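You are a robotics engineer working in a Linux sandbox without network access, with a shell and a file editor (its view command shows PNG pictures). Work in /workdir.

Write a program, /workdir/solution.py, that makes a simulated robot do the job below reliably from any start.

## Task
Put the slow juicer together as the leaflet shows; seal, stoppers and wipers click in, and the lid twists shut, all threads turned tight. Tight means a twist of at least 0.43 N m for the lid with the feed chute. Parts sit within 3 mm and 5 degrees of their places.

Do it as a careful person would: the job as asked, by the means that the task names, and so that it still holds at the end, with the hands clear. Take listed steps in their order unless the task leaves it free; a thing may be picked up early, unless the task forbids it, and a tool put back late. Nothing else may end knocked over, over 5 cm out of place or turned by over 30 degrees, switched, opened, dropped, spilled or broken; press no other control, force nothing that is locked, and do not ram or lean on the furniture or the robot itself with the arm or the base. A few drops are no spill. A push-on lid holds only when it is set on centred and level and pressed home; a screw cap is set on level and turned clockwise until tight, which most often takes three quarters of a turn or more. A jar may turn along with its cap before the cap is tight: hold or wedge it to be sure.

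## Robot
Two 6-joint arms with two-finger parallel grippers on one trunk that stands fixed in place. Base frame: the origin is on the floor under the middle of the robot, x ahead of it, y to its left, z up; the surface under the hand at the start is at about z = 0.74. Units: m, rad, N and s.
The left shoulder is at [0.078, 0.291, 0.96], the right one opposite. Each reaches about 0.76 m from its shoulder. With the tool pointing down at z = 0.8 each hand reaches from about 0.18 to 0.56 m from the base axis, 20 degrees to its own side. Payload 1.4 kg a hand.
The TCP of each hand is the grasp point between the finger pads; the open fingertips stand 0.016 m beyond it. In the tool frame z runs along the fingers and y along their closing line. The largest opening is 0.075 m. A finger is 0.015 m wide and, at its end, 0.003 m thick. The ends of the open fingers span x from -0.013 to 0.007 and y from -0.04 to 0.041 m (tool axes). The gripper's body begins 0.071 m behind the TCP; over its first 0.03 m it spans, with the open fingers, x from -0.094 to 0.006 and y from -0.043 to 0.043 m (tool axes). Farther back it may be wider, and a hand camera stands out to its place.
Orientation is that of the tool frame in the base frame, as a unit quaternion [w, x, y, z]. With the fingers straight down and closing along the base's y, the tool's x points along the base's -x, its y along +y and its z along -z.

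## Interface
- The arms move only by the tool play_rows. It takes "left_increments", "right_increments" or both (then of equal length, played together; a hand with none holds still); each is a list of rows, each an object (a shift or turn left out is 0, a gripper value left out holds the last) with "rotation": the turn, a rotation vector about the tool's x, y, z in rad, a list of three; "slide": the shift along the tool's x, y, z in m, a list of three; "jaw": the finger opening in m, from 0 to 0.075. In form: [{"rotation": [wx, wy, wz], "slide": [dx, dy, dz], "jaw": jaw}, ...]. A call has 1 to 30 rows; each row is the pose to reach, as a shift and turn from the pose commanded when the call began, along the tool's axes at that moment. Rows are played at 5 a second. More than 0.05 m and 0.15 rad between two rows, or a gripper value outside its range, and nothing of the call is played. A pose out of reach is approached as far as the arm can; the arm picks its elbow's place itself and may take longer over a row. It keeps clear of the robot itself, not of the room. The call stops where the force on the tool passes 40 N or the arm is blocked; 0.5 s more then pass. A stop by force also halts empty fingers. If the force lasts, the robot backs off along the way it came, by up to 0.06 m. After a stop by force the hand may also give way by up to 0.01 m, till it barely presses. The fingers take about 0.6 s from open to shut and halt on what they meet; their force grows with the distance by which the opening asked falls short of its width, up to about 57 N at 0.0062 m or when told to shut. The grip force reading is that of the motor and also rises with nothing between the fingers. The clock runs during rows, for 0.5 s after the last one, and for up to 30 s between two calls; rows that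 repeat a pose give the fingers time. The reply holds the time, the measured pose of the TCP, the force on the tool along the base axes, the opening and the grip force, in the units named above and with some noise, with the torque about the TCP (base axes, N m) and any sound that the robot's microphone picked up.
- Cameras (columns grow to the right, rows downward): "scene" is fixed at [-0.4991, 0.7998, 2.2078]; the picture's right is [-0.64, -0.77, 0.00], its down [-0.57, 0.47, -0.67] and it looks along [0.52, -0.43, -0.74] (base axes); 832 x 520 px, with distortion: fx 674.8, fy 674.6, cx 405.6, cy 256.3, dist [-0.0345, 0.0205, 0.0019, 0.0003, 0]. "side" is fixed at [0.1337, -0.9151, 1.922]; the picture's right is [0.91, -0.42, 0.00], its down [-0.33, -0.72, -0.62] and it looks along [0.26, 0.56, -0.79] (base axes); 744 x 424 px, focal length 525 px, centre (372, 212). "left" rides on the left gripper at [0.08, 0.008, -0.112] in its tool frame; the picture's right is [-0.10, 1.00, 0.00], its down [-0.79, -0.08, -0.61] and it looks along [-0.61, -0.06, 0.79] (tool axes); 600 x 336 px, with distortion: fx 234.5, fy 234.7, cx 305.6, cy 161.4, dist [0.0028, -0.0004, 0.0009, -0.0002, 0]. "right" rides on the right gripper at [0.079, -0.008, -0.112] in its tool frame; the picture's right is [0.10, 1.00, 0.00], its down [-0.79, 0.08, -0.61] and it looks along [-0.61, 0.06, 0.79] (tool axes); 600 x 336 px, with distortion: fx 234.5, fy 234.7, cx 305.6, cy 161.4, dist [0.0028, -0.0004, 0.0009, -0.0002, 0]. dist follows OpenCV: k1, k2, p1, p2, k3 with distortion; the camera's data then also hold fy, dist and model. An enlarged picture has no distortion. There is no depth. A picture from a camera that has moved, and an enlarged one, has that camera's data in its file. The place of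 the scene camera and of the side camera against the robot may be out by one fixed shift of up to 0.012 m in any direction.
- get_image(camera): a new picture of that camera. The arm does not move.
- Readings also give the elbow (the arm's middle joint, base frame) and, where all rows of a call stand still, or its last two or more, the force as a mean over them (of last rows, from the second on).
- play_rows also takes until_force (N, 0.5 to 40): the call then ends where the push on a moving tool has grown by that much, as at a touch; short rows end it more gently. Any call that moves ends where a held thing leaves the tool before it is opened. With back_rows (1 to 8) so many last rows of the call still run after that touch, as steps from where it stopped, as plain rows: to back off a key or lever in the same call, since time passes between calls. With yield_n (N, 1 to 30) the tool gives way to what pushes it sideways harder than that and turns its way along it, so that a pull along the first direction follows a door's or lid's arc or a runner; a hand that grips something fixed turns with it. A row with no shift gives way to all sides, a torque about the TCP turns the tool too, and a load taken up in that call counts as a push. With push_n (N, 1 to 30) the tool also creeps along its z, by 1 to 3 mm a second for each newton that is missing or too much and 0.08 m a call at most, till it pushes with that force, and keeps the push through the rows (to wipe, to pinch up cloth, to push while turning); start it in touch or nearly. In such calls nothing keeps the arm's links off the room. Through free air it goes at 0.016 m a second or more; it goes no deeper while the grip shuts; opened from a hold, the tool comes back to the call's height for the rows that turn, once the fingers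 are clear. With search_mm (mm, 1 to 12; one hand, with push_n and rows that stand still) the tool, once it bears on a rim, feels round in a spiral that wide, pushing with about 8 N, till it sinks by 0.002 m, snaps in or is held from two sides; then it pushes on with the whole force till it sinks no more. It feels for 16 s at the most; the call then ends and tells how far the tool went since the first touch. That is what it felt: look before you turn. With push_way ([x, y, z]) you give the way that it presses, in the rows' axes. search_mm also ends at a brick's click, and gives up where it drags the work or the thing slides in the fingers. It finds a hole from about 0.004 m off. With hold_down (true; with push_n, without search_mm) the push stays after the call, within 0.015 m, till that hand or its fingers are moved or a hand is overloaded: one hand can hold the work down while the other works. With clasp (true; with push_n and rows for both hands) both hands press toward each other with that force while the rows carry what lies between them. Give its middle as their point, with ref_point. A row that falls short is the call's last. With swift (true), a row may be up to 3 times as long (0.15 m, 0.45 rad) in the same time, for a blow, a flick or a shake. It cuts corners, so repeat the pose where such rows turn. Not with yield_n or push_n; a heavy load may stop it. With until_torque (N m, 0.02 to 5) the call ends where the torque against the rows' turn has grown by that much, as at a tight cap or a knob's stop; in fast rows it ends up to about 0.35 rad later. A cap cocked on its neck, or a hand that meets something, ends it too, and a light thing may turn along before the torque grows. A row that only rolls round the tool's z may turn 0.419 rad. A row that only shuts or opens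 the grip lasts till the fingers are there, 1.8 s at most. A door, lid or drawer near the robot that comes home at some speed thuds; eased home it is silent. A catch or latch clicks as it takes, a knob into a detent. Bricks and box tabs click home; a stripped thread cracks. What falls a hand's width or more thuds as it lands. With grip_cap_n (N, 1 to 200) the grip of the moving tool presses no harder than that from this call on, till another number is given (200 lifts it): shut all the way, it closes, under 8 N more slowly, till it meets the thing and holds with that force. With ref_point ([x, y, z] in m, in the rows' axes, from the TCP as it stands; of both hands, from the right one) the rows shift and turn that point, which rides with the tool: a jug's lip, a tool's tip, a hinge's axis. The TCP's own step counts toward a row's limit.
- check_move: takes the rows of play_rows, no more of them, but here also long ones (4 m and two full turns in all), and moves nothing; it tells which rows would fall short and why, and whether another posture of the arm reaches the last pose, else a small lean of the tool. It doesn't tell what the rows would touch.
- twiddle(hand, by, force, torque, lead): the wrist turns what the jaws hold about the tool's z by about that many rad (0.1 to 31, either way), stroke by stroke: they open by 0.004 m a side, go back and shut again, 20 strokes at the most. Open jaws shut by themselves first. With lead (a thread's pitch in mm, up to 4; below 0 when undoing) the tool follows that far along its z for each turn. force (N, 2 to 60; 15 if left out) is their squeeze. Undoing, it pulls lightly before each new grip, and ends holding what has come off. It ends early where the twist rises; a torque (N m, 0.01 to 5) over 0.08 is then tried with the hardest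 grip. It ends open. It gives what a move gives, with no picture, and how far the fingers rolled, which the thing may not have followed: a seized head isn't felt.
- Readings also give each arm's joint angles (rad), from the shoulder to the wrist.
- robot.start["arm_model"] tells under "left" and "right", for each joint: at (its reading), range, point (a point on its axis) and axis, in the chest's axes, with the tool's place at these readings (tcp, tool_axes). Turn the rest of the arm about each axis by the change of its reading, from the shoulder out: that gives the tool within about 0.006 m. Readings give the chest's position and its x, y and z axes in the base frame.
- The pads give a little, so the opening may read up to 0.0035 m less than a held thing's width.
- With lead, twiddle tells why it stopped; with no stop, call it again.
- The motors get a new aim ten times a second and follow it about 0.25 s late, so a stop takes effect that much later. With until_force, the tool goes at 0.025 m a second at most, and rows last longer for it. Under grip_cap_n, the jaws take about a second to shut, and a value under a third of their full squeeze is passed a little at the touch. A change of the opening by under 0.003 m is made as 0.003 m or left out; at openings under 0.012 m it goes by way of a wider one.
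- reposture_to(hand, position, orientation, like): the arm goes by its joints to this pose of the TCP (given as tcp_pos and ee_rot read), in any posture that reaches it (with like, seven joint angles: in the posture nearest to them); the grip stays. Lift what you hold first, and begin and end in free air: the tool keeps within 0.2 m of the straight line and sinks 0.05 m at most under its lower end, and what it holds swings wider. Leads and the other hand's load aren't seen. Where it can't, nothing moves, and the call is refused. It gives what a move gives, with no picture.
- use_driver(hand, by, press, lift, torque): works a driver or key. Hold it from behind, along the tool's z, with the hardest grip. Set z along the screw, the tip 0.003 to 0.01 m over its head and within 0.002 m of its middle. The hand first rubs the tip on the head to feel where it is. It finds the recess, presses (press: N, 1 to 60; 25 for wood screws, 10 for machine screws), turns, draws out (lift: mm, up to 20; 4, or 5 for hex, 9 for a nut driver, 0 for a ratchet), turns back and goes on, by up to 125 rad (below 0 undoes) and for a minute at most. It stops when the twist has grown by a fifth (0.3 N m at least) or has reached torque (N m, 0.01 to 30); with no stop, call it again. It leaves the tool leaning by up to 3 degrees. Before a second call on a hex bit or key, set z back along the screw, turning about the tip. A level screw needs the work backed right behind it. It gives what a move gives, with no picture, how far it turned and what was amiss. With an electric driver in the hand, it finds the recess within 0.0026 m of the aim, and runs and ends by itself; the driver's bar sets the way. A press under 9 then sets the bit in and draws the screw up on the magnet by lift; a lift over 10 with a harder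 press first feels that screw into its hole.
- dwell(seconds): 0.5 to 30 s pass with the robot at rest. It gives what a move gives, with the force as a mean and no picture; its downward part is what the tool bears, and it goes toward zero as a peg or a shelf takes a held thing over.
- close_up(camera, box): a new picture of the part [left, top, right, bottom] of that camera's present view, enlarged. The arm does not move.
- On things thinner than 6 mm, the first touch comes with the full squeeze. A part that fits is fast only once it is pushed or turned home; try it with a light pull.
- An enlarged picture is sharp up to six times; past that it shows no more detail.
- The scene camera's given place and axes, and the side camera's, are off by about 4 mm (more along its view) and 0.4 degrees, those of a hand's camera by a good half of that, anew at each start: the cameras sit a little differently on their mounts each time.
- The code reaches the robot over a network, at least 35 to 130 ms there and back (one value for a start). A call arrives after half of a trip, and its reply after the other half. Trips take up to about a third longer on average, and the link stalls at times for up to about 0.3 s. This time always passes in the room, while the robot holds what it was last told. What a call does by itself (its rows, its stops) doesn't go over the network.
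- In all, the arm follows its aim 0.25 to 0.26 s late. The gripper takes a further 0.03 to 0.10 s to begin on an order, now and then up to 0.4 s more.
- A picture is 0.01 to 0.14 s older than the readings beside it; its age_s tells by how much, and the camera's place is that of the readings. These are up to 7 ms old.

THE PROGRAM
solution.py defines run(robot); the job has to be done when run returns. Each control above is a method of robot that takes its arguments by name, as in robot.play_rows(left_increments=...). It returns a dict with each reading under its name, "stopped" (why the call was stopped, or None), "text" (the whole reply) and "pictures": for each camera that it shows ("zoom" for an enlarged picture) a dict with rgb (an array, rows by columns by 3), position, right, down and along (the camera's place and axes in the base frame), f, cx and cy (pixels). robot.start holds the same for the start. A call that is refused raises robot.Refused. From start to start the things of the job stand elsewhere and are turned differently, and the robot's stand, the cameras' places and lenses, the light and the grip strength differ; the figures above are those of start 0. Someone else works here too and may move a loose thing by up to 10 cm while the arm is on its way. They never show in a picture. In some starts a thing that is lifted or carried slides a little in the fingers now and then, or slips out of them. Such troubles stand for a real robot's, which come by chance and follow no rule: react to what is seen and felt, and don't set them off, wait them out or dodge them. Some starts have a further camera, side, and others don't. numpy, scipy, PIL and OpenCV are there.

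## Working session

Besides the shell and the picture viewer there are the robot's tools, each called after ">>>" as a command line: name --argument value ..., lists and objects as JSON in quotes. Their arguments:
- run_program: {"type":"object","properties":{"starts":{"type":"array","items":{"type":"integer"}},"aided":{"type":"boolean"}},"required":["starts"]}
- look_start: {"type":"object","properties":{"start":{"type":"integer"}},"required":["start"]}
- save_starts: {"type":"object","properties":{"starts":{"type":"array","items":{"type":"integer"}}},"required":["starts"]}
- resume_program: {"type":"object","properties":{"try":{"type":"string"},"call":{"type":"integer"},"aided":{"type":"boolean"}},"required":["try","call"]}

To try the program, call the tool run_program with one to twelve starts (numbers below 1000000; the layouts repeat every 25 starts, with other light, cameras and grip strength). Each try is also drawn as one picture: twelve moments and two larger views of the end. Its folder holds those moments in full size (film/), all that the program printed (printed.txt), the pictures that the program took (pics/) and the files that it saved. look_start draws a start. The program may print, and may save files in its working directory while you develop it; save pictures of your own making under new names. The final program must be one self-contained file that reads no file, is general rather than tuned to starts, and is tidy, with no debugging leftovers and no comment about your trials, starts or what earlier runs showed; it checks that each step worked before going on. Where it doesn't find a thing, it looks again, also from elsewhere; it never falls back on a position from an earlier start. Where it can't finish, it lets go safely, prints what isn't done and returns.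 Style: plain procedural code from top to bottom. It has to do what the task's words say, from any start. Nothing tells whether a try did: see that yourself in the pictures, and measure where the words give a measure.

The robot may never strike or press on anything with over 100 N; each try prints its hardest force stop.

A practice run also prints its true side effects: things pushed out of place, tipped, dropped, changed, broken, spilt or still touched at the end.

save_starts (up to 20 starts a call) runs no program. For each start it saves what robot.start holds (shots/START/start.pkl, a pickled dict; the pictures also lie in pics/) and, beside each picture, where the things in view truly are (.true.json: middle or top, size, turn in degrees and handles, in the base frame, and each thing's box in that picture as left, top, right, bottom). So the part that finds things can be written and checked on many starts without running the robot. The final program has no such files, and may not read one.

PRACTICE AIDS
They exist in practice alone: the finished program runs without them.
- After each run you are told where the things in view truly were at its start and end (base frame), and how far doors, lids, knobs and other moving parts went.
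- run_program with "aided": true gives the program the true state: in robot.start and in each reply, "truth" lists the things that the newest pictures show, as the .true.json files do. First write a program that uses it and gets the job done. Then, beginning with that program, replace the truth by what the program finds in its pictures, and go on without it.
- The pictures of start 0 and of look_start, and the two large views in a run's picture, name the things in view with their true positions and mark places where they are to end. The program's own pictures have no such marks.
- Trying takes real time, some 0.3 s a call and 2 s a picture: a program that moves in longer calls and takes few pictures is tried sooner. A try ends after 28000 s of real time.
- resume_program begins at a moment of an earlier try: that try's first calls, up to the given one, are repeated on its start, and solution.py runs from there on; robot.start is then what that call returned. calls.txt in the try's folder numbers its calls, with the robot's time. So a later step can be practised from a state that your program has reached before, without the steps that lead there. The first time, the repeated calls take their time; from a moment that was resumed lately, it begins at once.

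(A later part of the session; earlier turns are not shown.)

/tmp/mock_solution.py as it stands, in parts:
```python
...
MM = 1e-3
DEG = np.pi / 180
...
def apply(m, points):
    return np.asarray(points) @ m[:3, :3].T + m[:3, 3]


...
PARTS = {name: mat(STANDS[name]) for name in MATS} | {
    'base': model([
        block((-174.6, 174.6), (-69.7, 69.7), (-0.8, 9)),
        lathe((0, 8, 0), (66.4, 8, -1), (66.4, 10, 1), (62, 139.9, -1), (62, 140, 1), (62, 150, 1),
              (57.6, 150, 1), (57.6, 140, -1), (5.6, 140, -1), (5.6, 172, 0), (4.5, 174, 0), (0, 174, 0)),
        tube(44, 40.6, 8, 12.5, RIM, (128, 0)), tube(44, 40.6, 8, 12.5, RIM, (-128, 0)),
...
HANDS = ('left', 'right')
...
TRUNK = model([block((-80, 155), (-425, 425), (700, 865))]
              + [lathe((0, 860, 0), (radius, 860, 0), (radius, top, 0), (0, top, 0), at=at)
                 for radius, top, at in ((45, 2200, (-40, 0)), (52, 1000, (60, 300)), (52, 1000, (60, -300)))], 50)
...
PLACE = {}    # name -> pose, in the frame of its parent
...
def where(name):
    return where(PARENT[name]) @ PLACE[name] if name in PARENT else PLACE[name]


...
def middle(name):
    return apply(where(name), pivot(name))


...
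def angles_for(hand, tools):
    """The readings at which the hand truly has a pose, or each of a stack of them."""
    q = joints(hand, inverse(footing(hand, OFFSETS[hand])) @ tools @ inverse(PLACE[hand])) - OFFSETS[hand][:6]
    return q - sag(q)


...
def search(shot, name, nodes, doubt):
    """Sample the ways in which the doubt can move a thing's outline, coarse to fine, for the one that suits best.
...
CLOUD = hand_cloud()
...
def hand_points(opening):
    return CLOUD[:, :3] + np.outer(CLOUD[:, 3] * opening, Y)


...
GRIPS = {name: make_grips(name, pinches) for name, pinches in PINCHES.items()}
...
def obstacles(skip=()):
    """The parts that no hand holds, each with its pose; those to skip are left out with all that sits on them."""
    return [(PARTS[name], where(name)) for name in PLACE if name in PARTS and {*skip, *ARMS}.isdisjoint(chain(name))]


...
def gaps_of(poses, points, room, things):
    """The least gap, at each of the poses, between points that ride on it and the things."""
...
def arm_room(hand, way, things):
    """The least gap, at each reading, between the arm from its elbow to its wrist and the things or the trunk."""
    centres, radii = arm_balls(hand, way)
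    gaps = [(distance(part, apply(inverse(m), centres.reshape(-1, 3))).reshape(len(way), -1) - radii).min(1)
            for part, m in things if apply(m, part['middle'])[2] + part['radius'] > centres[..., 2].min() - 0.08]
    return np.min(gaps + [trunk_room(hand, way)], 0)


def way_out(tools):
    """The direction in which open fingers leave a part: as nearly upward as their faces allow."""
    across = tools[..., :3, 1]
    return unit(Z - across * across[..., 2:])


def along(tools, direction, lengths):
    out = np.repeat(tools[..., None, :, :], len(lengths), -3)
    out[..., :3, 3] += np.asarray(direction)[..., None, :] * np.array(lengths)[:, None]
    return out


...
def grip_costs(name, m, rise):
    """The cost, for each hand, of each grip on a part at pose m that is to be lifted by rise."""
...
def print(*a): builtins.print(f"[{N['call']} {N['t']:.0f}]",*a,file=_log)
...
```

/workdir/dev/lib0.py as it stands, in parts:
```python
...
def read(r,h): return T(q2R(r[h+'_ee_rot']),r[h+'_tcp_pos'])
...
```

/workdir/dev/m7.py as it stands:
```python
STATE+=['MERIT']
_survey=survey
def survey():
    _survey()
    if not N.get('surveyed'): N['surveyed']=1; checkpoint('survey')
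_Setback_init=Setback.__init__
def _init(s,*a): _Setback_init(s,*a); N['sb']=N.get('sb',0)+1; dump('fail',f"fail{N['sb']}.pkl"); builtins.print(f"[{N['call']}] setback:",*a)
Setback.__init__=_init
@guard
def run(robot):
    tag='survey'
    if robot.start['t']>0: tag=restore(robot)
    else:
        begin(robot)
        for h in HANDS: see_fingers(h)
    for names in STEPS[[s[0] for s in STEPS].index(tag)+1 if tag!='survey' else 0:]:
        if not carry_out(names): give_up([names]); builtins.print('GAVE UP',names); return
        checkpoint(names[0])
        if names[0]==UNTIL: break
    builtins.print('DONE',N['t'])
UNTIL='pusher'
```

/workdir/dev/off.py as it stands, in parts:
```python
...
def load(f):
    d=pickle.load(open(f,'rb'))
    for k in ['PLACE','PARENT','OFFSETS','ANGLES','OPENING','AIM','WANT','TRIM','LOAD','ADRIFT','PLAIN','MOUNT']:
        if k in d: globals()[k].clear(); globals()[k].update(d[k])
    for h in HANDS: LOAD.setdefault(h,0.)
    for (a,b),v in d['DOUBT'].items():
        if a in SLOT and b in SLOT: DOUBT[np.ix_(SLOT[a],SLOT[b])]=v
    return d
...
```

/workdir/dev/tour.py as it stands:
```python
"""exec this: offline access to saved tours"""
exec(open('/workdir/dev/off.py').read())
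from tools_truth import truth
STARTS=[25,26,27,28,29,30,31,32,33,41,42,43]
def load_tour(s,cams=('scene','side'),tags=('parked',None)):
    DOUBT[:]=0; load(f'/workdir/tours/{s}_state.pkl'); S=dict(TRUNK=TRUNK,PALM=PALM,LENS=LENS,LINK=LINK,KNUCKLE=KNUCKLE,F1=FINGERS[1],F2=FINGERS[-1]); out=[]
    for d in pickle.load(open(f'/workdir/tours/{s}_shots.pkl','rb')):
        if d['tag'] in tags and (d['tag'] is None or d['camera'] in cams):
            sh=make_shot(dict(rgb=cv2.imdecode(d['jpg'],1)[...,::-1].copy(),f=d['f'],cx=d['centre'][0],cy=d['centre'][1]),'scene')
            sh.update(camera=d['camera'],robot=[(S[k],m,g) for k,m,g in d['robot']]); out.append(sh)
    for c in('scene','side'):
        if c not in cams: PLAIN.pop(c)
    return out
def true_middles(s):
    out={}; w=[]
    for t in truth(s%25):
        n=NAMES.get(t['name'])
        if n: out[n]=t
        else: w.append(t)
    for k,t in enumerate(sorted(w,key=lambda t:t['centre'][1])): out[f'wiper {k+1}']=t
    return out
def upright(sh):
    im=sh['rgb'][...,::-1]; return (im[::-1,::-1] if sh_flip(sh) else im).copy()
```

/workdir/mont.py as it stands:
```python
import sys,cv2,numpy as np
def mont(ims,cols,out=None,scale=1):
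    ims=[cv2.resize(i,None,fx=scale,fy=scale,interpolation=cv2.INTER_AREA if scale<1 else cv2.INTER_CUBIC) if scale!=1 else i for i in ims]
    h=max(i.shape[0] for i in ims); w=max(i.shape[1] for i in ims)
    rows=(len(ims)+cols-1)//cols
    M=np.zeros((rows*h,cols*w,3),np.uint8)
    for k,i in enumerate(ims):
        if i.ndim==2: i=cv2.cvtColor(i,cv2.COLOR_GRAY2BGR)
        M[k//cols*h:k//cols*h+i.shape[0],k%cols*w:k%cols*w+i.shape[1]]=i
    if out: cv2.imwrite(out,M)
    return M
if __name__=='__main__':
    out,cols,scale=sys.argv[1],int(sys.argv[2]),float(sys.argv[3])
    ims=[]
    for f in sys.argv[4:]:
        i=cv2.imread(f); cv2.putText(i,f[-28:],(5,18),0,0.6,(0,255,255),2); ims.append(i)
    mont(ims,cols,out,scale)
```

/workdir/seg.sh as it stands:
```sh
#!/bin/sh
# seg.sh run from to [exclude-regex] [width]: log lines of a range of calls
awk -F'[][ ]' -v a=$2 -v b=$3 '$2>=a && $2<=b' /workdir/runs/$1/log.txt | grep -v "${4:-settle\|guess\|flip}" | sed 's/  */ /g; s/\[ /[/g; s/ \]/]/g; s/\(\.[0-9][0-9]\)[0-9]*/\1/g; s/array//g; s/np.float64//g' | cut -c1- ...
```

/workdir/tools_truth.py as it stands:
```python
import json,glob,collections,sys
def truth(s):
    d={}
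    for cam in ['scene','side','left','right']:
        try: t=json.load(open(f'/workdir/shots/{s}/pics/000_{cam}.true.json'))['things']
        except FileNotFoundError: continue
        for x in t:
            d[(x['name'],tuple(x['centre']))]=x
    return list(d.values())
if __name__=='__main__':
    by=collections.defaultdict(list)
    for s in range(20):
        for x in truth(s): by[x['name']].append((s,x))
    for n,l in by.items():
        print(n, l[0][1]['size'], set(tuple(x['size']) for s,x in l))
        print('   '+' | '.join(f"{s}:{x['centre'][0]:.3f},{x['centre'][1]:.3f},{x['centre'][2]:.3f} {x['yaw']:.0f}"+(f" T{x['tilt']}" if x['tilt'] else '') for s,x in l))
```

```bash
cd /workdir && sed -n '/PART frame/,/CHECKPOINT frame/p' runs/044_start109/log.txt | grep -v "settle\|jolt" | sed 's/  */ /g; s/\[ /[/g; s/ \]/]/g; s/\(\.[0-9][0-9]\)[0-9]*/\1/g' | cut -c1-120; sed -n '/CHECKPOINT wiper 1/,/CHECKPOINT wiper 2/p' runs/044_start102/log.txt | grep  "PART\|peck\|gate\|SET\|CLICK\|heard" | sed 's/  */ /g; s/\[ /[/g; s/ \]/]/g; s/\(\.[0-9][0-9]\)[0-9]*/\1/g' | cut -c1-120
```

```text
[2146 2078] PART frame left seat True tilts [29. 30.] [0.33 -0.09 0.91] [0. 0.02 1.]
[2164 2082] table 
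[2167 2086] ov171 le frame:0.72[-0.4 0.1 -0.]
[2169 2090] ov172 le frame:0.71[0.1 -0.1 0.]
[2169 2090] above 2.73
[2171 2092] ov173 le frame:0.71[0. -0. 0.]
[2171 2092] above 2.41
[2173 2095] ov174 le frame:0.72[0. 0. 0.]
[2173 2095] above 1.63
[2174 2099] at 0.44
[2175 2100] width 2.5 1.6 50.7
[2177 2102] ov175 le frame:0.69[0.4 1.1 0.5]
[2197 2112] table 
[2201 2112] ov176 le,ri,sc,si frame:0.68[0.3 -0.5 -0.8] drum:0.69[-0.1 0.1 -0.]
[2204 2118] ov177 le,ri frame:0.68[-0.4 -0.4 0.2] drum:0.71[-0. 0. -0.]
[2204 2118] gate h 61.3 off [-2.09 -1.18] rot [-0.34 0.37 -0.02] sd 0.09
[2207 2122] ov178 le,ri frame:0.70[-0.2 -0.5 -0.1] drum:0.70[-0. 0. -0.]
[2207 2122] gate h 62.0 off [-1.34 0.21] rot [-0.13 0.2 0.13] sd 0.09
[2208 2125] peck 2 [0. 0.] h 58.4 off [-1.08 -0.65] rot [-0.38 0.17 -0.03]
[2209 2127] peck 1.5 [0. 0.] h 53.0 off [-0.69 -0.51] rot [-0.3 0.36 0.13]
[2210 2129] peck 1.5 [0. 0.] h 43.6 off [-1.02 -0.5] rot [-0.33 0.37 0.17]
[2211 2131] peck 1.5 [0. 0.] h 26.4 off [-1.55 0.01] rot [-0.3 0.35 0.14]
[2212 2133] peck 1.5 [0. 0.] h 12.1 off [-1.64 0.19] rot [-0.24 0.2 0.12]
[2216 2137] ov179 le,ri frame:0.67[1.1 0.2 -0.2] drum:0.74[0. 0. -0.]
[2216 2137] SET frame [-0.23 1.17 -0.17] 0.1 0.66 True
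[2221 2146] CHECKPOINT frame call 2221
[1717 1638] PART wiper 2 right seat True tilts [24. 24.] [0.32 -0.02 0.92] [-0. 0. 1.]
[1775 1678] gate h 39.9 off [0.02 0.49] rot [0.37 -0.63 0.03] sd 0.19
[1776 1682] peck 2 [0. 0.] h 37.0 off [0. 0.89] rot [-0.01 0.18 0.22]
[1777 1685] peck 2 [-0.42 -0.05] h 37.0 off [0.17 0.77] rot [0.19 0.11 0.02]
[1778 1688] peck 2 [-0.74 -0.36] h 37.1 off [-0.04 0.03] rot [0.15 0.11 -0.14]
[1779 1690] peck 2 [-0.44 0.14] h 37.1 off [-0.28 0.42] rot [0.13 -0.06 -0.22]
[1782 1693] gate h 40.2 off [-1.78 -1.77] rot [0.13 0.37 2.9] sd 0.19
[1785 1696] gate h 39.7 off [0.65 -1.62] rot [-0.39 0.54 0.11] sd 0.18
[1786 1700] peck 2 [-1.37 -0.35] h 34.9 off [0.07 -0.69] rot [-0.02 0.14 -0.18]
[1787 1702] peck 1.5 [-1.37 -0.35] h 31.0 off [0.03 -1.09] rot [-0.03 -0.1 0.16]
[1788 1703] peck 1.5 [-1.37 -0.35] h 22.5 off [1.01 -1.16] rot [-0.18 -0.19 -0.12]
[1789 1705] peck 1.5 [-1.37 -0.35] h 13.7 off [0.73 -0.73] rot [-0.11 -0.03 0.21]
[1793 1709] SET wiper 2 [0.47 -1.48 1.23] 0.2 0.80 True
[1797 1718] CLICK {'right': ('wiper 2', array([0.31, 0.15, -0.94]))}
[1810 1738] !! play_rows None [('heard', 'snap')]
[1814 1742] SET wiper 2 [-0.13 0.22 -0.51] 0.1 0.76 True
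```

View /workdir/v/leaf.png

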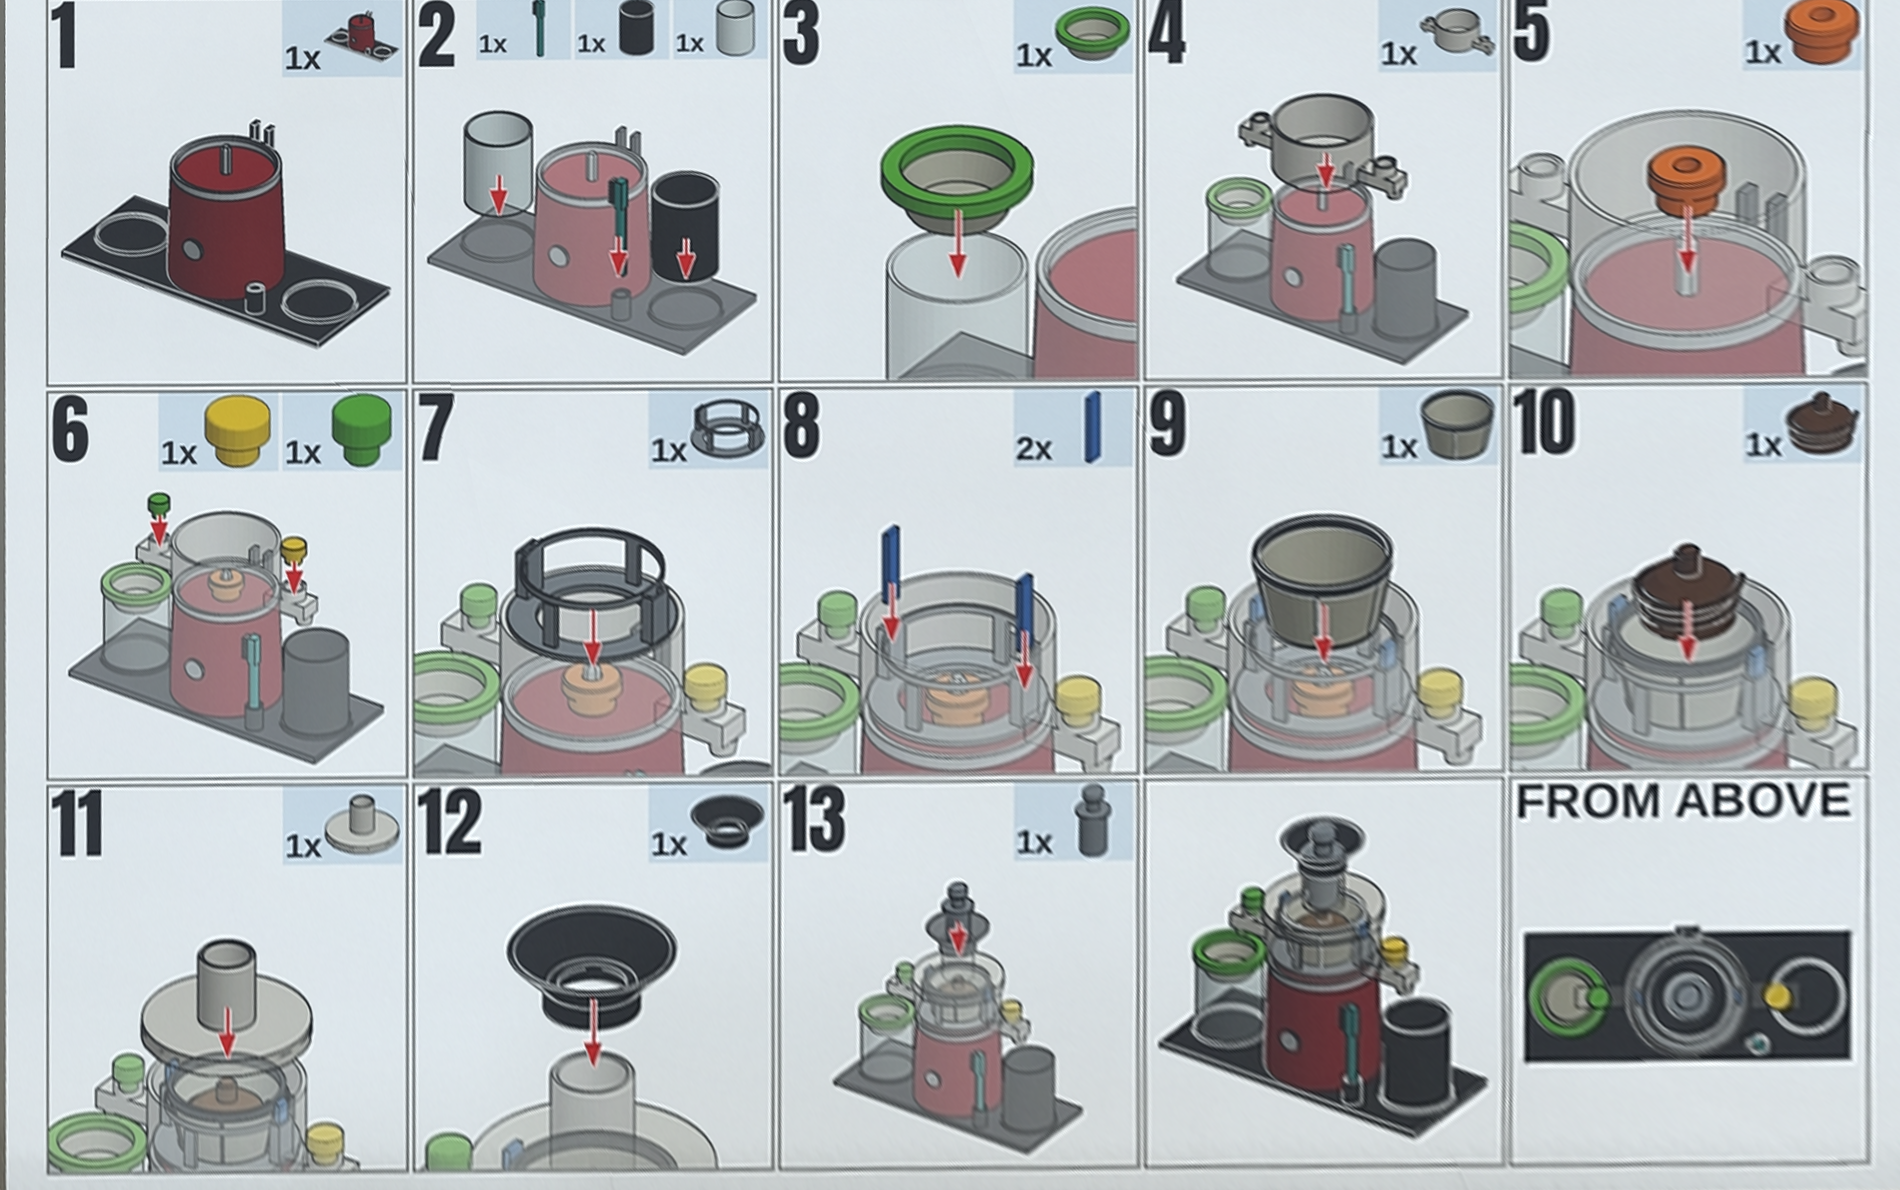

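```bash
cd /workdir && cat > /tmp/t5.py <<'E'
exec(open('/workdir/dev/off.py').read())
import collections
def blocker(tool,op,name):
    tools=along(tool,way_out(tool),[0,0.012,0.03,0.05]); pts,room=hand_points(op),CLOUD[:,4]
    g={n:gaps_of(tools,pts,room,[(PARTS[n],where(n))]).min() for n in PLACE if n in PARTS and n!=name}; g['trunk']=gaps_of(tools,pts,room,[(TRUNK,np.eye(4))]).min(); t=gaps_of(tools,pts,room,[]).min()
    n=min(g,key=g.get); return (n if g[n]<t else 'table'),g[n]
for f,name in (('044_start101/fail4','wiper 2'),('044_start104/fail3','wiper 2'),('044_start102/fail4','cup'),('044_start109/fail4','brush')):
    load(f'/workdir/runs/{f}.pkl'); m=where(name); g=GRIPS[name]; c=grip_costs(name,m,0.045)
    print(f,name,middle(name),'axis',m[:3,2],'x',m[:3,0],'low',apply(m,PARTS[name]['skin'])[:,2].min().round(4),'base',where('base')[:2,3],'reachable',(c<np.inf).sum(),sorted({round(g['tilt'][k]/DEG) for k in np.nonzero(c<np.inf)[1]}))
    C=collections.defaultdict(list)
    for h,kind,k in zip(*np.nonzero(c<np.inf)):
        tool=m@g['tool'][kind,k]; n,gap=blocker(tool,g['width'][kind]+0.01,name); C[n].append((round(gap/MM,1),round(g['tilt'][kind]/DEG),round(arm_room(HANDS[h],[angles_for(HANDS[h],tool)],obstacles([name]))[0]/MM)))
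    for n in C: print('   ',n,len(C[n]),[tuple(map(float,x)) for x in sorted(C[n])[::-1][:4]])
    print('  all tilts',g['tilt'].min()/DEG,g['tilt'].max()/DEG)
E
python3 /tmp/t5.py
```

```text
Traceback (most recent call last):
  File "/tmp/t5.py", line 8, in <module>
    load(f'/workdir/runs/{f}.pkl'); m=where(name); g=GRIPS[name]; c=grip_costs(name,m,0.045)
    ~~~~^^^^^^^^^^^^^^^^^^^^^^^^^^
  File "<string>", line 7, in load
FileNotFoundError: [Errno 2] No such file or directory: '/workdir/runs/044_start101/fail4.pkl'
```

```bash
cd /workdir && ls runs/044_start101 runs/044_start102; python3 - <<'E'
import pickle,glob
for s in (101,102,104,109):
    print(s,[(f.split('_')[1],pickle.load(open(f,'rb'))['tag']) for f in sorted(glob.glob(f'/workdir/ck/{s}_*'),key=lambda f:float(f.split('_')[1]))][:13])
E
```

```text
runs/044_start101:
calls.txt
film
film.png
log.txt
ov
pics
printed.txt
solution.py
views

runs/044_start102:
calls.txt
film
film.png
log.txt
ov
pics
printed.txt
solution.py
views
101 [('200.8', 'base'), ('414.9', 'brush'), ('586.7', 'cup'), ('644.9', 'beaker'), ('703.5', 'sieve'), ('769.9', 'drum'), ('872.6', 'seal'), ('1037.0', 'juice stopper'), ('1097.6', 'frame'), ('1188.5', 'wiper 1'), ('1664.8', 'wiper 2'), ('1719.9', 'strainer'), ('1774.2', 'auger')]
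102 [('273.9', 'base'), ('434.0', 'brush'), ('1065.3', 'cup'), ('1123.2', 'beaker'), ('1181.6', 'sieve'), ('1240.0', 'drum'), ('1330.7', 'seal'), ('1477.3', 'juice stopper'), ('1536.0', 'frame'), ('1637.9', 'wiper 1'), ('1749.9', 'wiper 2'), ('1800.2', 'strainer'), ('1853.3', 'auger')]
104 [('257.1', 'base'), ('333.9', 'brush'), ('376.3', 'cup'), ('436.9', 'beaker'), ('491.1', 'sieve'), ('548.0', 'drum'), ('640.9', 'seal'), ('845.9', 'juice stopper'), ('903.3', 'frame'), ('1093.6', 'wiper 1'), ('1519.8', 'wiper 2'), ('1575.2', 'strainer'), ('1626.1', 'auger')]
109 [('599.7', 'base'), ('1178.2', 'brush'), ('1367.8', 'cup'), ('1431.3', 'beaker'), ('1683.3', 'sieve'), ('1737.2', 'drum'), ('1935.4', 'seal'), ('2078.1', 'juice stopper'), ('2145.6', 'frame'), ('2249.2', 'wiper 1'), ('2334.6', 'wiper 2'), ('2390.8', 'strainer'), ('2455.3', 'auger')]
```

```bash
cd /workdir && sed -i "s#('044_start101/fail4'#('101_1664.8_044'#; s#044_start104/fail3#104_1519.8_044#; s#044_start102/fail4#102_1065.3_044#; s#044_start109/fail4#109_1178.2_044#; s#/workdir/runs/{f}#/workdir/ck/{f}#" /tmp/t5.py && python3 /tmp/t5.py; python3 - <<'E'
a=open('/workdir/dev/m7.py').read(); b=open('/workdir/dev/m11.py').read(); open('/workdir/dev/m11.py','w').write(a[:a.index('@guard')]+b)
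E
grep -n "find_base\|_survey\|Setback_init" dev/harness.py dev/m7.py | head
```

```text
101_1664.8_044 wiper 2 [0.29 0.11 0.77] axis [-0.02  0.01  1.  ] x [0.97 0.26 0.02] low 0.7398 base [ 0.32 -0.01] reachable 129 [-80, -75, -70, -65, -60, -55, -50, -45, -40, -35, -30, -25, -20, -15, -10, -5, 0, 5, 10, 15, 20, 25, 30, 35, 40, 45, 50, 55, 60, 65, 70, 75, 80]
    base 22 [(-18.2, 10.0, -23.0), (-24.6, 25.0, -11.0), (-25.6, 5.0, -27.0), (-32.5, -5.0, -42.0)]
    drum 20 [(-4.7, 45.0, 21.0), (-8.7, 40.0, 25.0), (-8.7, -35.0, 31.0), (-8.8, -25.0, 12.0)]
    sieve 7 [(-4.2, -15.0, -16.0), (-4.7, -10.0, -26.0), (-5.6, 55.0, 30.0), (-5.9, 60.0, 24.0)]
    left mat 1 [(-8.2, 65.0, 15.0)]
    table 1 [(-14.9, 70.0, -3.0)]
    trunk 67 [(-8.1, -20.0, -13.0), (-14.6, -25.0, -22.0), (-17.5, 25.0, -36.0), (-17.5, 25.0, -37.0)]
    juice stopper 8 [(-9.5, -35.0, 37.0), (-10.6, -45.0, 33.0), (-10.8, -40.0, 38.0), (-11.2, 5.0, -5.0)]
    frame 1 [(-10.1, 0.0, 10.0)]
    seal 2 [(-7.4, 5.0, 14.0), (-10.5, 10.0, 16.0)]
  all tilts -80.0 80.0
104_1519.8_044 wiper 2 [0.31 0.17 0.75] axis [ 0.44 -0.9  -0.  ] x [-0.09 -0.04 -0.99] low 0.7474 base [ 0.32 -0.1 ] reachable 10 [-60, -55, -50, -45, -40, -35, 65, 70, 75, 80]
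    sieve 4 [(-8.1, 80.0, 25.0), (-9.0, 75.0, 17.0), (-9.6, 70.0, 7.0), (-10.4, 65.0, 10.0)]
    left mat 5 [(0.4, -40.0, 6.0), (0.4, -45.0, 17.0), (0.4, -50.0, 27.0), (0.4, -55.0, 28.0)]
    base 1 [(-6.1, -35.0, -7.0)]
  all tilts -80.0 80.0
102_1065.3_044 cup [ 0.49 -0.32  0.79] axis [ 0.98 -0.2  -0.  ] x [-0.02 -0.07 -1.  ] low 0.7476 base [ 0.32 -0.08] reachable 0 []
  all tilts 5.0 55.0
109_1178.2_044 brush [ 0.34 -0.24  0.75] axis [ 0.97 -0.22 -0.02] x [ 0.   -0.06  1.  ] low 0.7462 base [ 0.34 -0.09] reachable 121 [50, 55, 60, 65, 70, 75, 80]
    base 107 [(-3.4, 70.0, -7.0), (-3.6, 65.0, 22.0), (-3.6, 60.0, 19.0), (-3.7, 80.0, 6.0)]
    table 3 [(-11.6, 50.0, 20.0), (-12.5, 50.0, 4.0), (-16.6, 50.0, 6.0)]
    right mat 11 [(-3.4, 80.0, 4.0), (-3.7, 75.0, -3.0), (-3.8, 75.0, -2.0), (-3.8, 65.0, -5.0)]
  all tilts -80.0 80.0
dev/harness.py:72:def dev_survey():
dev/harness.py:114:_find_base=find_base
dev/harness.py:115:def find_base(shots):
dev/harness.py:117:    _find_base(shots)
dev/m7.py:2:_survey=survey
dev/m7.py:4:    _survey()
dev/m7.py:6:_Setback_init=Setback.__init__
dev/m7.py:7:def _init(s,*a): _Setback_init(s,*a); N['sb']=N.get('sb',0)+1; dump('fail',f"fail{N['sb']}.pkl"); builtins.print(f"[{N['call']}] setback:",*a)
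```

```bash
cd /workdir && ./seg.sh 044_start109 611 781 "settle" 120 | grep "brush" | head -24;  ./seg.sh 044_start101 1321 1430 "settle" 120 | grep "wiper" | head -40
```

```text
[611 627] Setback: let fall on purpose: brush.
[701 698] survey brush:0.20 ['brush']
[701 698] guess brush 0 0.82 0.33 [0.32 -0.23 0.75] [0.78 0.63 0.68 0.76 0.69]
[701 698] guess brush 0 0.74 0.29 [0.32 -0.23 0.75] [0.64 0.63 0.7 0.66 0.66]
[701 698] guess brush 0 0.84 0.23 [0.36 -0.24 0.75] [0.82 0.83 0.66 0.76 0.85]
[701 698] flip brush 0.83 [0.68 0.65 0.75]
[701 698] located brush 0.84 0.23 [340.05 -242.6 752.52] tilt 91 yaw -88
[701 698] direct brush inf
[701 698] via brush inf None
[738 740] direct brush inf
[738 740] via brush inf None
[781 787] direct brush inf
[781 787] via brush inf None
[781 787] Setback: the hands cannot get at the brush.
[1321 1212] Setback: let fall on purpose: wiper 2.
[1419 1286] survey base:0.82 wiper :0.13 ['wiper 2']
[1419 1286] guess wiper 2 0 0.31 0.05 [0.76 0.31 0.77] [0.25 0.47 0.26 0.31 0.29 0.31]
[1419 1286] guess wiper 2 0 0.37 0.05 [0.76 0.31 0.77] [0.68 0.22 0.25 0.33 0.28]
[1419 1286] guess wiper 2 0 0.23 0.0 [0.21 0.1 0.77] [0.2 0.16 0. 0.32]
[1419 1286] guess wiper 2 0 0.59 0.05 [0.3 0.09 0.77] [0.63 0. 0.57 0. 0. 0.54]
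[1419 1286] located wiper 2 0.59 0.05 [296.66 87.37 767.27] tilt 0 yaw 17
[1430 1305] guess wiper 2 0 0.31 0.04 [0.3 0.09 0.77] [0. 0. 0.36 0.45 0. 0.24 0.21 0.25]
[1430 1305] guess wiper 2 0 0.42 0.04 [0.3 0.09 0.77] [0.43 0. 0.38 0.49 0.37 0.41 0. 0.]
[1430 1305] guess wiper 2 1 0.47 0.0 [0.25 0.05 0.74] [0.26 0. 0.49 0.89 0.51 0.6 0.39]
[1430 1305] guess wiper 2 1 0.39 0.0 [0.25 0.05 0.74] [0.26 0.47 0.46 0.2 0.42 0.9 0.]
[1430 1305] guess wiper 2 0 0.41 0.03 [0.3 0.1 0.77] [0.3 0. 0.48 0.21 0.46 0.5 0. 0.]
[1430 1305] guess wiper 2 1 0.42 0.0 [0.25 0.05 0.74] [0.49 0.35 0.58 0. 0.29 0.36 0.56]
[1430 1305] guess wiper 2 1 0.44 0.0 [0.25 0.05 0.74] [0.4 0.63 0.32 0.45 0.59 0.38 0.]
[1430 1305] guess wiper 2 0 0.47 0.02 [0.3 0.1 0.77] [0. 0. 0.57 0.42 0. 0. 0.49 0.41]
[1430 1305] guess wiper 2 1 0.44 0.0 [0.25 0.05 0.74] [0.31 0.59 0.66 0.39 0.4 0.46 0.]
[1430 1305] guess wiper 2 1 0.45 0.0 [0.25 0.05 0.74] [0.78 0.35 0.43 0.27 0.53 0.58 0.]
[1430 1305] located wiper 2 0.47 0.02 [291.16 108.07 766.84] tilt 1 yaw 15
[1430 1305] direct wiper 2 inf
[1430 1305] via wiper 2 inf None
[1430 1305] Setback: the hands cannot get at the wiper 2.
```

```bash
cd /workdir && cat runs/04[04]_*/log.txt runs/03[68]_*/log.txt | grep "located" | python3 -c "
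import sys,re,collections,numpy as np
D=collections.defaultdict(list)
for l in sys.stdin:
    m=re.search(r'located ([a-z 12]+?) (0\.\d+|1\.\d+) (0\.\d+) \[',l)
    if m: D[m[1]].append((float(m[3]),float(m[2])))
for k,v in D.items(): print(k,len(v),sorted(v)[:5],np.median(v,0))
"; cat tf.sh; cat dev/t_find.py | head -40; ls tours | wc -l
```

```text
base 36 [(0.31, 0.63), (0.35, 0.69), (0.35, 0.75), (0.36, 0.67), (0.36, 0.67)] [0.44 0.71]
left mat 98 [(0.34, 0.7), (0.34, 0.8), (0.36, 0.9), (0.37, 0.91), (0.37, 0.91)] [0.49 0.88]
right mat 98 [(0.22, 0.64), (0.22, 0.65), (0.24, 0.77), (0.24, 0.77), (0.25, 0.76)] [0.42 0.8 ]
sieve 16 [(0.55, 0.97), (0.56, 0.89), (0.6, 0.99), (0.62, 0.98), (0.63, 0.97)] [0.66 0.98]
cup 19 [(0.18, 0.68), (0.24, 0.65), (0.25, 0.65), (0.27, 0.67), (0.29, 0.67)] [0.32 0.7 ]
strainer 16 [(0.24, 0.67), (0.26, 0.63), (0.26, 0.71), (0.29, 0.7), (0.31, 0.65)] [0.325 0.71 ]
funnel 37 [(0.18, 0.62), (0.21, 0.58), (0.21, 0.61), (0.24, 0.56), (0.24, 0.61)] [0.39 0.6 ]
auger 26 [(0.19, 0.44), (0.31, 0.52), (0.31, 0.54), (0.35, 0.58), (0.36, 0.58)] [0.475 0.69 ]
seal 26 [(0.33, 0.85), (0.44, 0.76), (0.48, 0.95), (0.48, 0.99), (0.5, 0.95)] [0.56  0.955]
juice stopper 18 [(0.42, 0.82), (0.45, 0.83), (0.46, 0.86), (0.47, 0.83), (0.48, 0.83)] [0.535 0.91 ]
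pulp stopper 21 [(0.33, 0.85), (0.37, 0.83), (0.38, 0.86), (0.41, 0.81), (0.47, 0.85)] [0.53 0.88]
wiper 1 17 [(0.15, 0.9), (0.18, 0.91), (0.21, 0.92), (0.22, 0.87), (0.22, 0.91)] [0.23 0.91]
wiper 2 20 [(0.02, 0.47), (0.05, 0.59), (0.17, 0.9), (0.18, 0.85), (0.19, 0.89)] [0.215 0.9  ]
brush 18 [(0.23, 0.84), (0.61, 0.91), (0.64, 0.82), (0.66, 0.91), (0.66, 0.95)] [0.7  0.94]
frame 17 [(0.36, 0.67), (0.39, 0.71), (0.4, 0.7), (0.4, 0.77), (0.41, 0.7)] [0.48 0.76]
pusher 23 [(0.27, 0.67), (0.29, 0.73), (0.34, 0.69), (0.35, 0.67), (0.36, 0.7)] [0.45 0.73]
beaker 28 [(0.37, 0.53), (0.38, 0.53), (0.39, 0.55), (0.39, 0.55), (0.41, 0.58)] [0.55 0.62]
drum 34 [(0.1, 0.59), (0.11, 0.54), (0.16, 0.5), (0.18, 0.51), (0.18, 0.57)] [0.38  0.555]
lid 26 [(0.35, 0.65), (0.38, 0.57), (0.38, 0.61), (0.38, 0.62), (0.39, 0.6)] [0.55 0.7 ]
#!/bin/sh
cd /workdir; a=""; b=""; i=0; for s in "$@"; do if [ $((i%2)) = 0 ]; then a="$a $s"; else b="$b $s"; fi; i=$((i+1)); done
python3 dev/t_find.py $a > /tmp/m1.txt 2>&1 & python3 dev/t_find.py $b > /tmp/m2.txt 2>&1; wait; cat /tmp/m1.txt /tmp/m2.txt | tail -${N:-30} | cut -c1-400
exec(open('/workdir/dev/tour.py').read())
import builtins
V=os.environ.get('V'); CAMS=tuple(os.environ.get('CAMS','scene,side').split(','))
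LOG=[]
def print(*a):
    LOG.append(a)
    if V and any(v in str(a) for v in V.split(',')): builtins.print(*a)
N={}
def find_all(shots):
    MERIT.clear()
    globals().update(travel=lambda *a,**k:1,go_home=lambda *a:1,close_shots=lambda n:[],wide_shots=lambda c:[x for x in shots if x['camera']==c],tour=lambda h:[x for x in shots if x['camera'].startswith(h)])
    try: survey()
    except Setback as e: builtins.print(e)
for s in map(int,sys.argv[1:]):
    shots=load_tour(s,CAMS); t0=time.time(); LOG.clear(); find_all(shots); TM=true_middles(s); sup={a[1]:a[2] for a in LOG if a[0]=='located'}
    T=truth_poses(truth(s%25)); names=[n for n in TM if n in PLACE and 'wiper' not in n]
    tm=lambda n:apply(T[n],pivot(n)) if TM[n]['tilt']<30 and 'wiper' not in n else np.array(TM[n]['centre'])
    A=np.array([middle(n) for n in names]); B=np.array([tm(n) for n in names]); w=np.ones(len(A))
    for _ in range(5):
        ca,cb=np.average(A,0,w),np.average(B,0,w); R=Rotation.align_vectors(B-cb,A-ca,w)[0].as_matrix(); e=norm((A-ca)@R.T+cb-B); w=1/(1+(e/0.004)**2)
    out=[]
    for n in PARTS:
        if n not in PLACE: out.append(f'{n}:MISSING({sup.get(n)})'); continue
        if n not in TM:
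            if sup[n]<0.5: out.append(f'{n}:s{sup[n]}')
            continue
        p=(middle(n)-ca)@R.T+cb; e=min(norm(p-tm(k)) for k in TM if k[:5]==n[:5] and (k==n or 'wiper' in n))/MM
        tilt=np.degrees(np.arccos((R@where(n)[:3,2])[2])); et=abs(tilt-(90 if n=='brush' else TM[n]['tilt']))
        ey=abs(wrap(heading(where(n)[:3,2*(n=='brush')])-heading(T[n][:3,2*(n=='brush')]),LOOKS.get(n,360)*DEG))/DEG if n in LOOKS or n=='base' else 0
        if e>4+4*(n=="brush") or et>4 or ey>6+6*("wiper" in n) or sup[n]<0.5: out.append(f'{n}:s{sup[n]} e{e:.0f} t{tilt:.0f}/{TM[n]["tilt"]} y{ey:.0f}')
    b=(middle('brush')-ca)@R.T+cb-tm('brush'); out.append(f'brush off {(b/MM).round(1)}')
    builtins.print(s,f'{time.time()-t0:.0f}s',((cb-ca)/MM).round(),' | '.join(out),flush=True)
    put('base',base_course()[-1])
    for sym in (LOOKS,FITS): c,mv=cheapest_move('brush',sym); builtins.print('    brush plan',round(c,2),mv and [angle_between(-Z,(m@mv['grip'])[:3,2])//DEG for m in (where('brush'),mv['goal'])],end='')
    builtins.print(); 0 and pickle.dump(dict(PLACE=PLACE,DOUBT=DOUBT,OFFSETS=OFFSETS,merit={a[1]:a[2:] for a in LOG if a[0]=='located'},flips=[a for a in LOG if a[0]=='flip']),open(f'/workdir/tours/{s}_found.pkl','wb'))
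72
```

```bash
cd /workdir && ls && wc -l src/* && cat build.sh
```

```text
__pycache__
bs.sh
build.sh
ck
dev
lg.sh
lg2.sh
mk.sh
mont.py
old
ov.py
pics
runs
seg.sh
shots
solution.py
src
start0
tf.sh
tl.sh
tools_truth.py
tours
v
    99 src/00_head.py
   163 src/10_solids.py
    82 src/20_parts.py
    99 src/25_robot.py
   175 src/30_state.py
   225 src/35_fit.py
   365 src/40_plan.py
   204 src/45_move.py
   172 src/50_look.py
   313 src/55_find.py
   172 src/60_hold.py
   156 src/65_base.py
   170 src/70_seat.py
    87 src/75_press.py
    66 src/80_twist.py
    80 src/90_run.py
  2628 total
#!/bin/sh
cd /workdir
if [ -n "$1" ]; then cat src/*.py dev/harness.py dev/$1.py > solution.py; else cat src/*.py | grep -v '#DBG' > solution.py; fi
python3 -m py_compile solution.py
```

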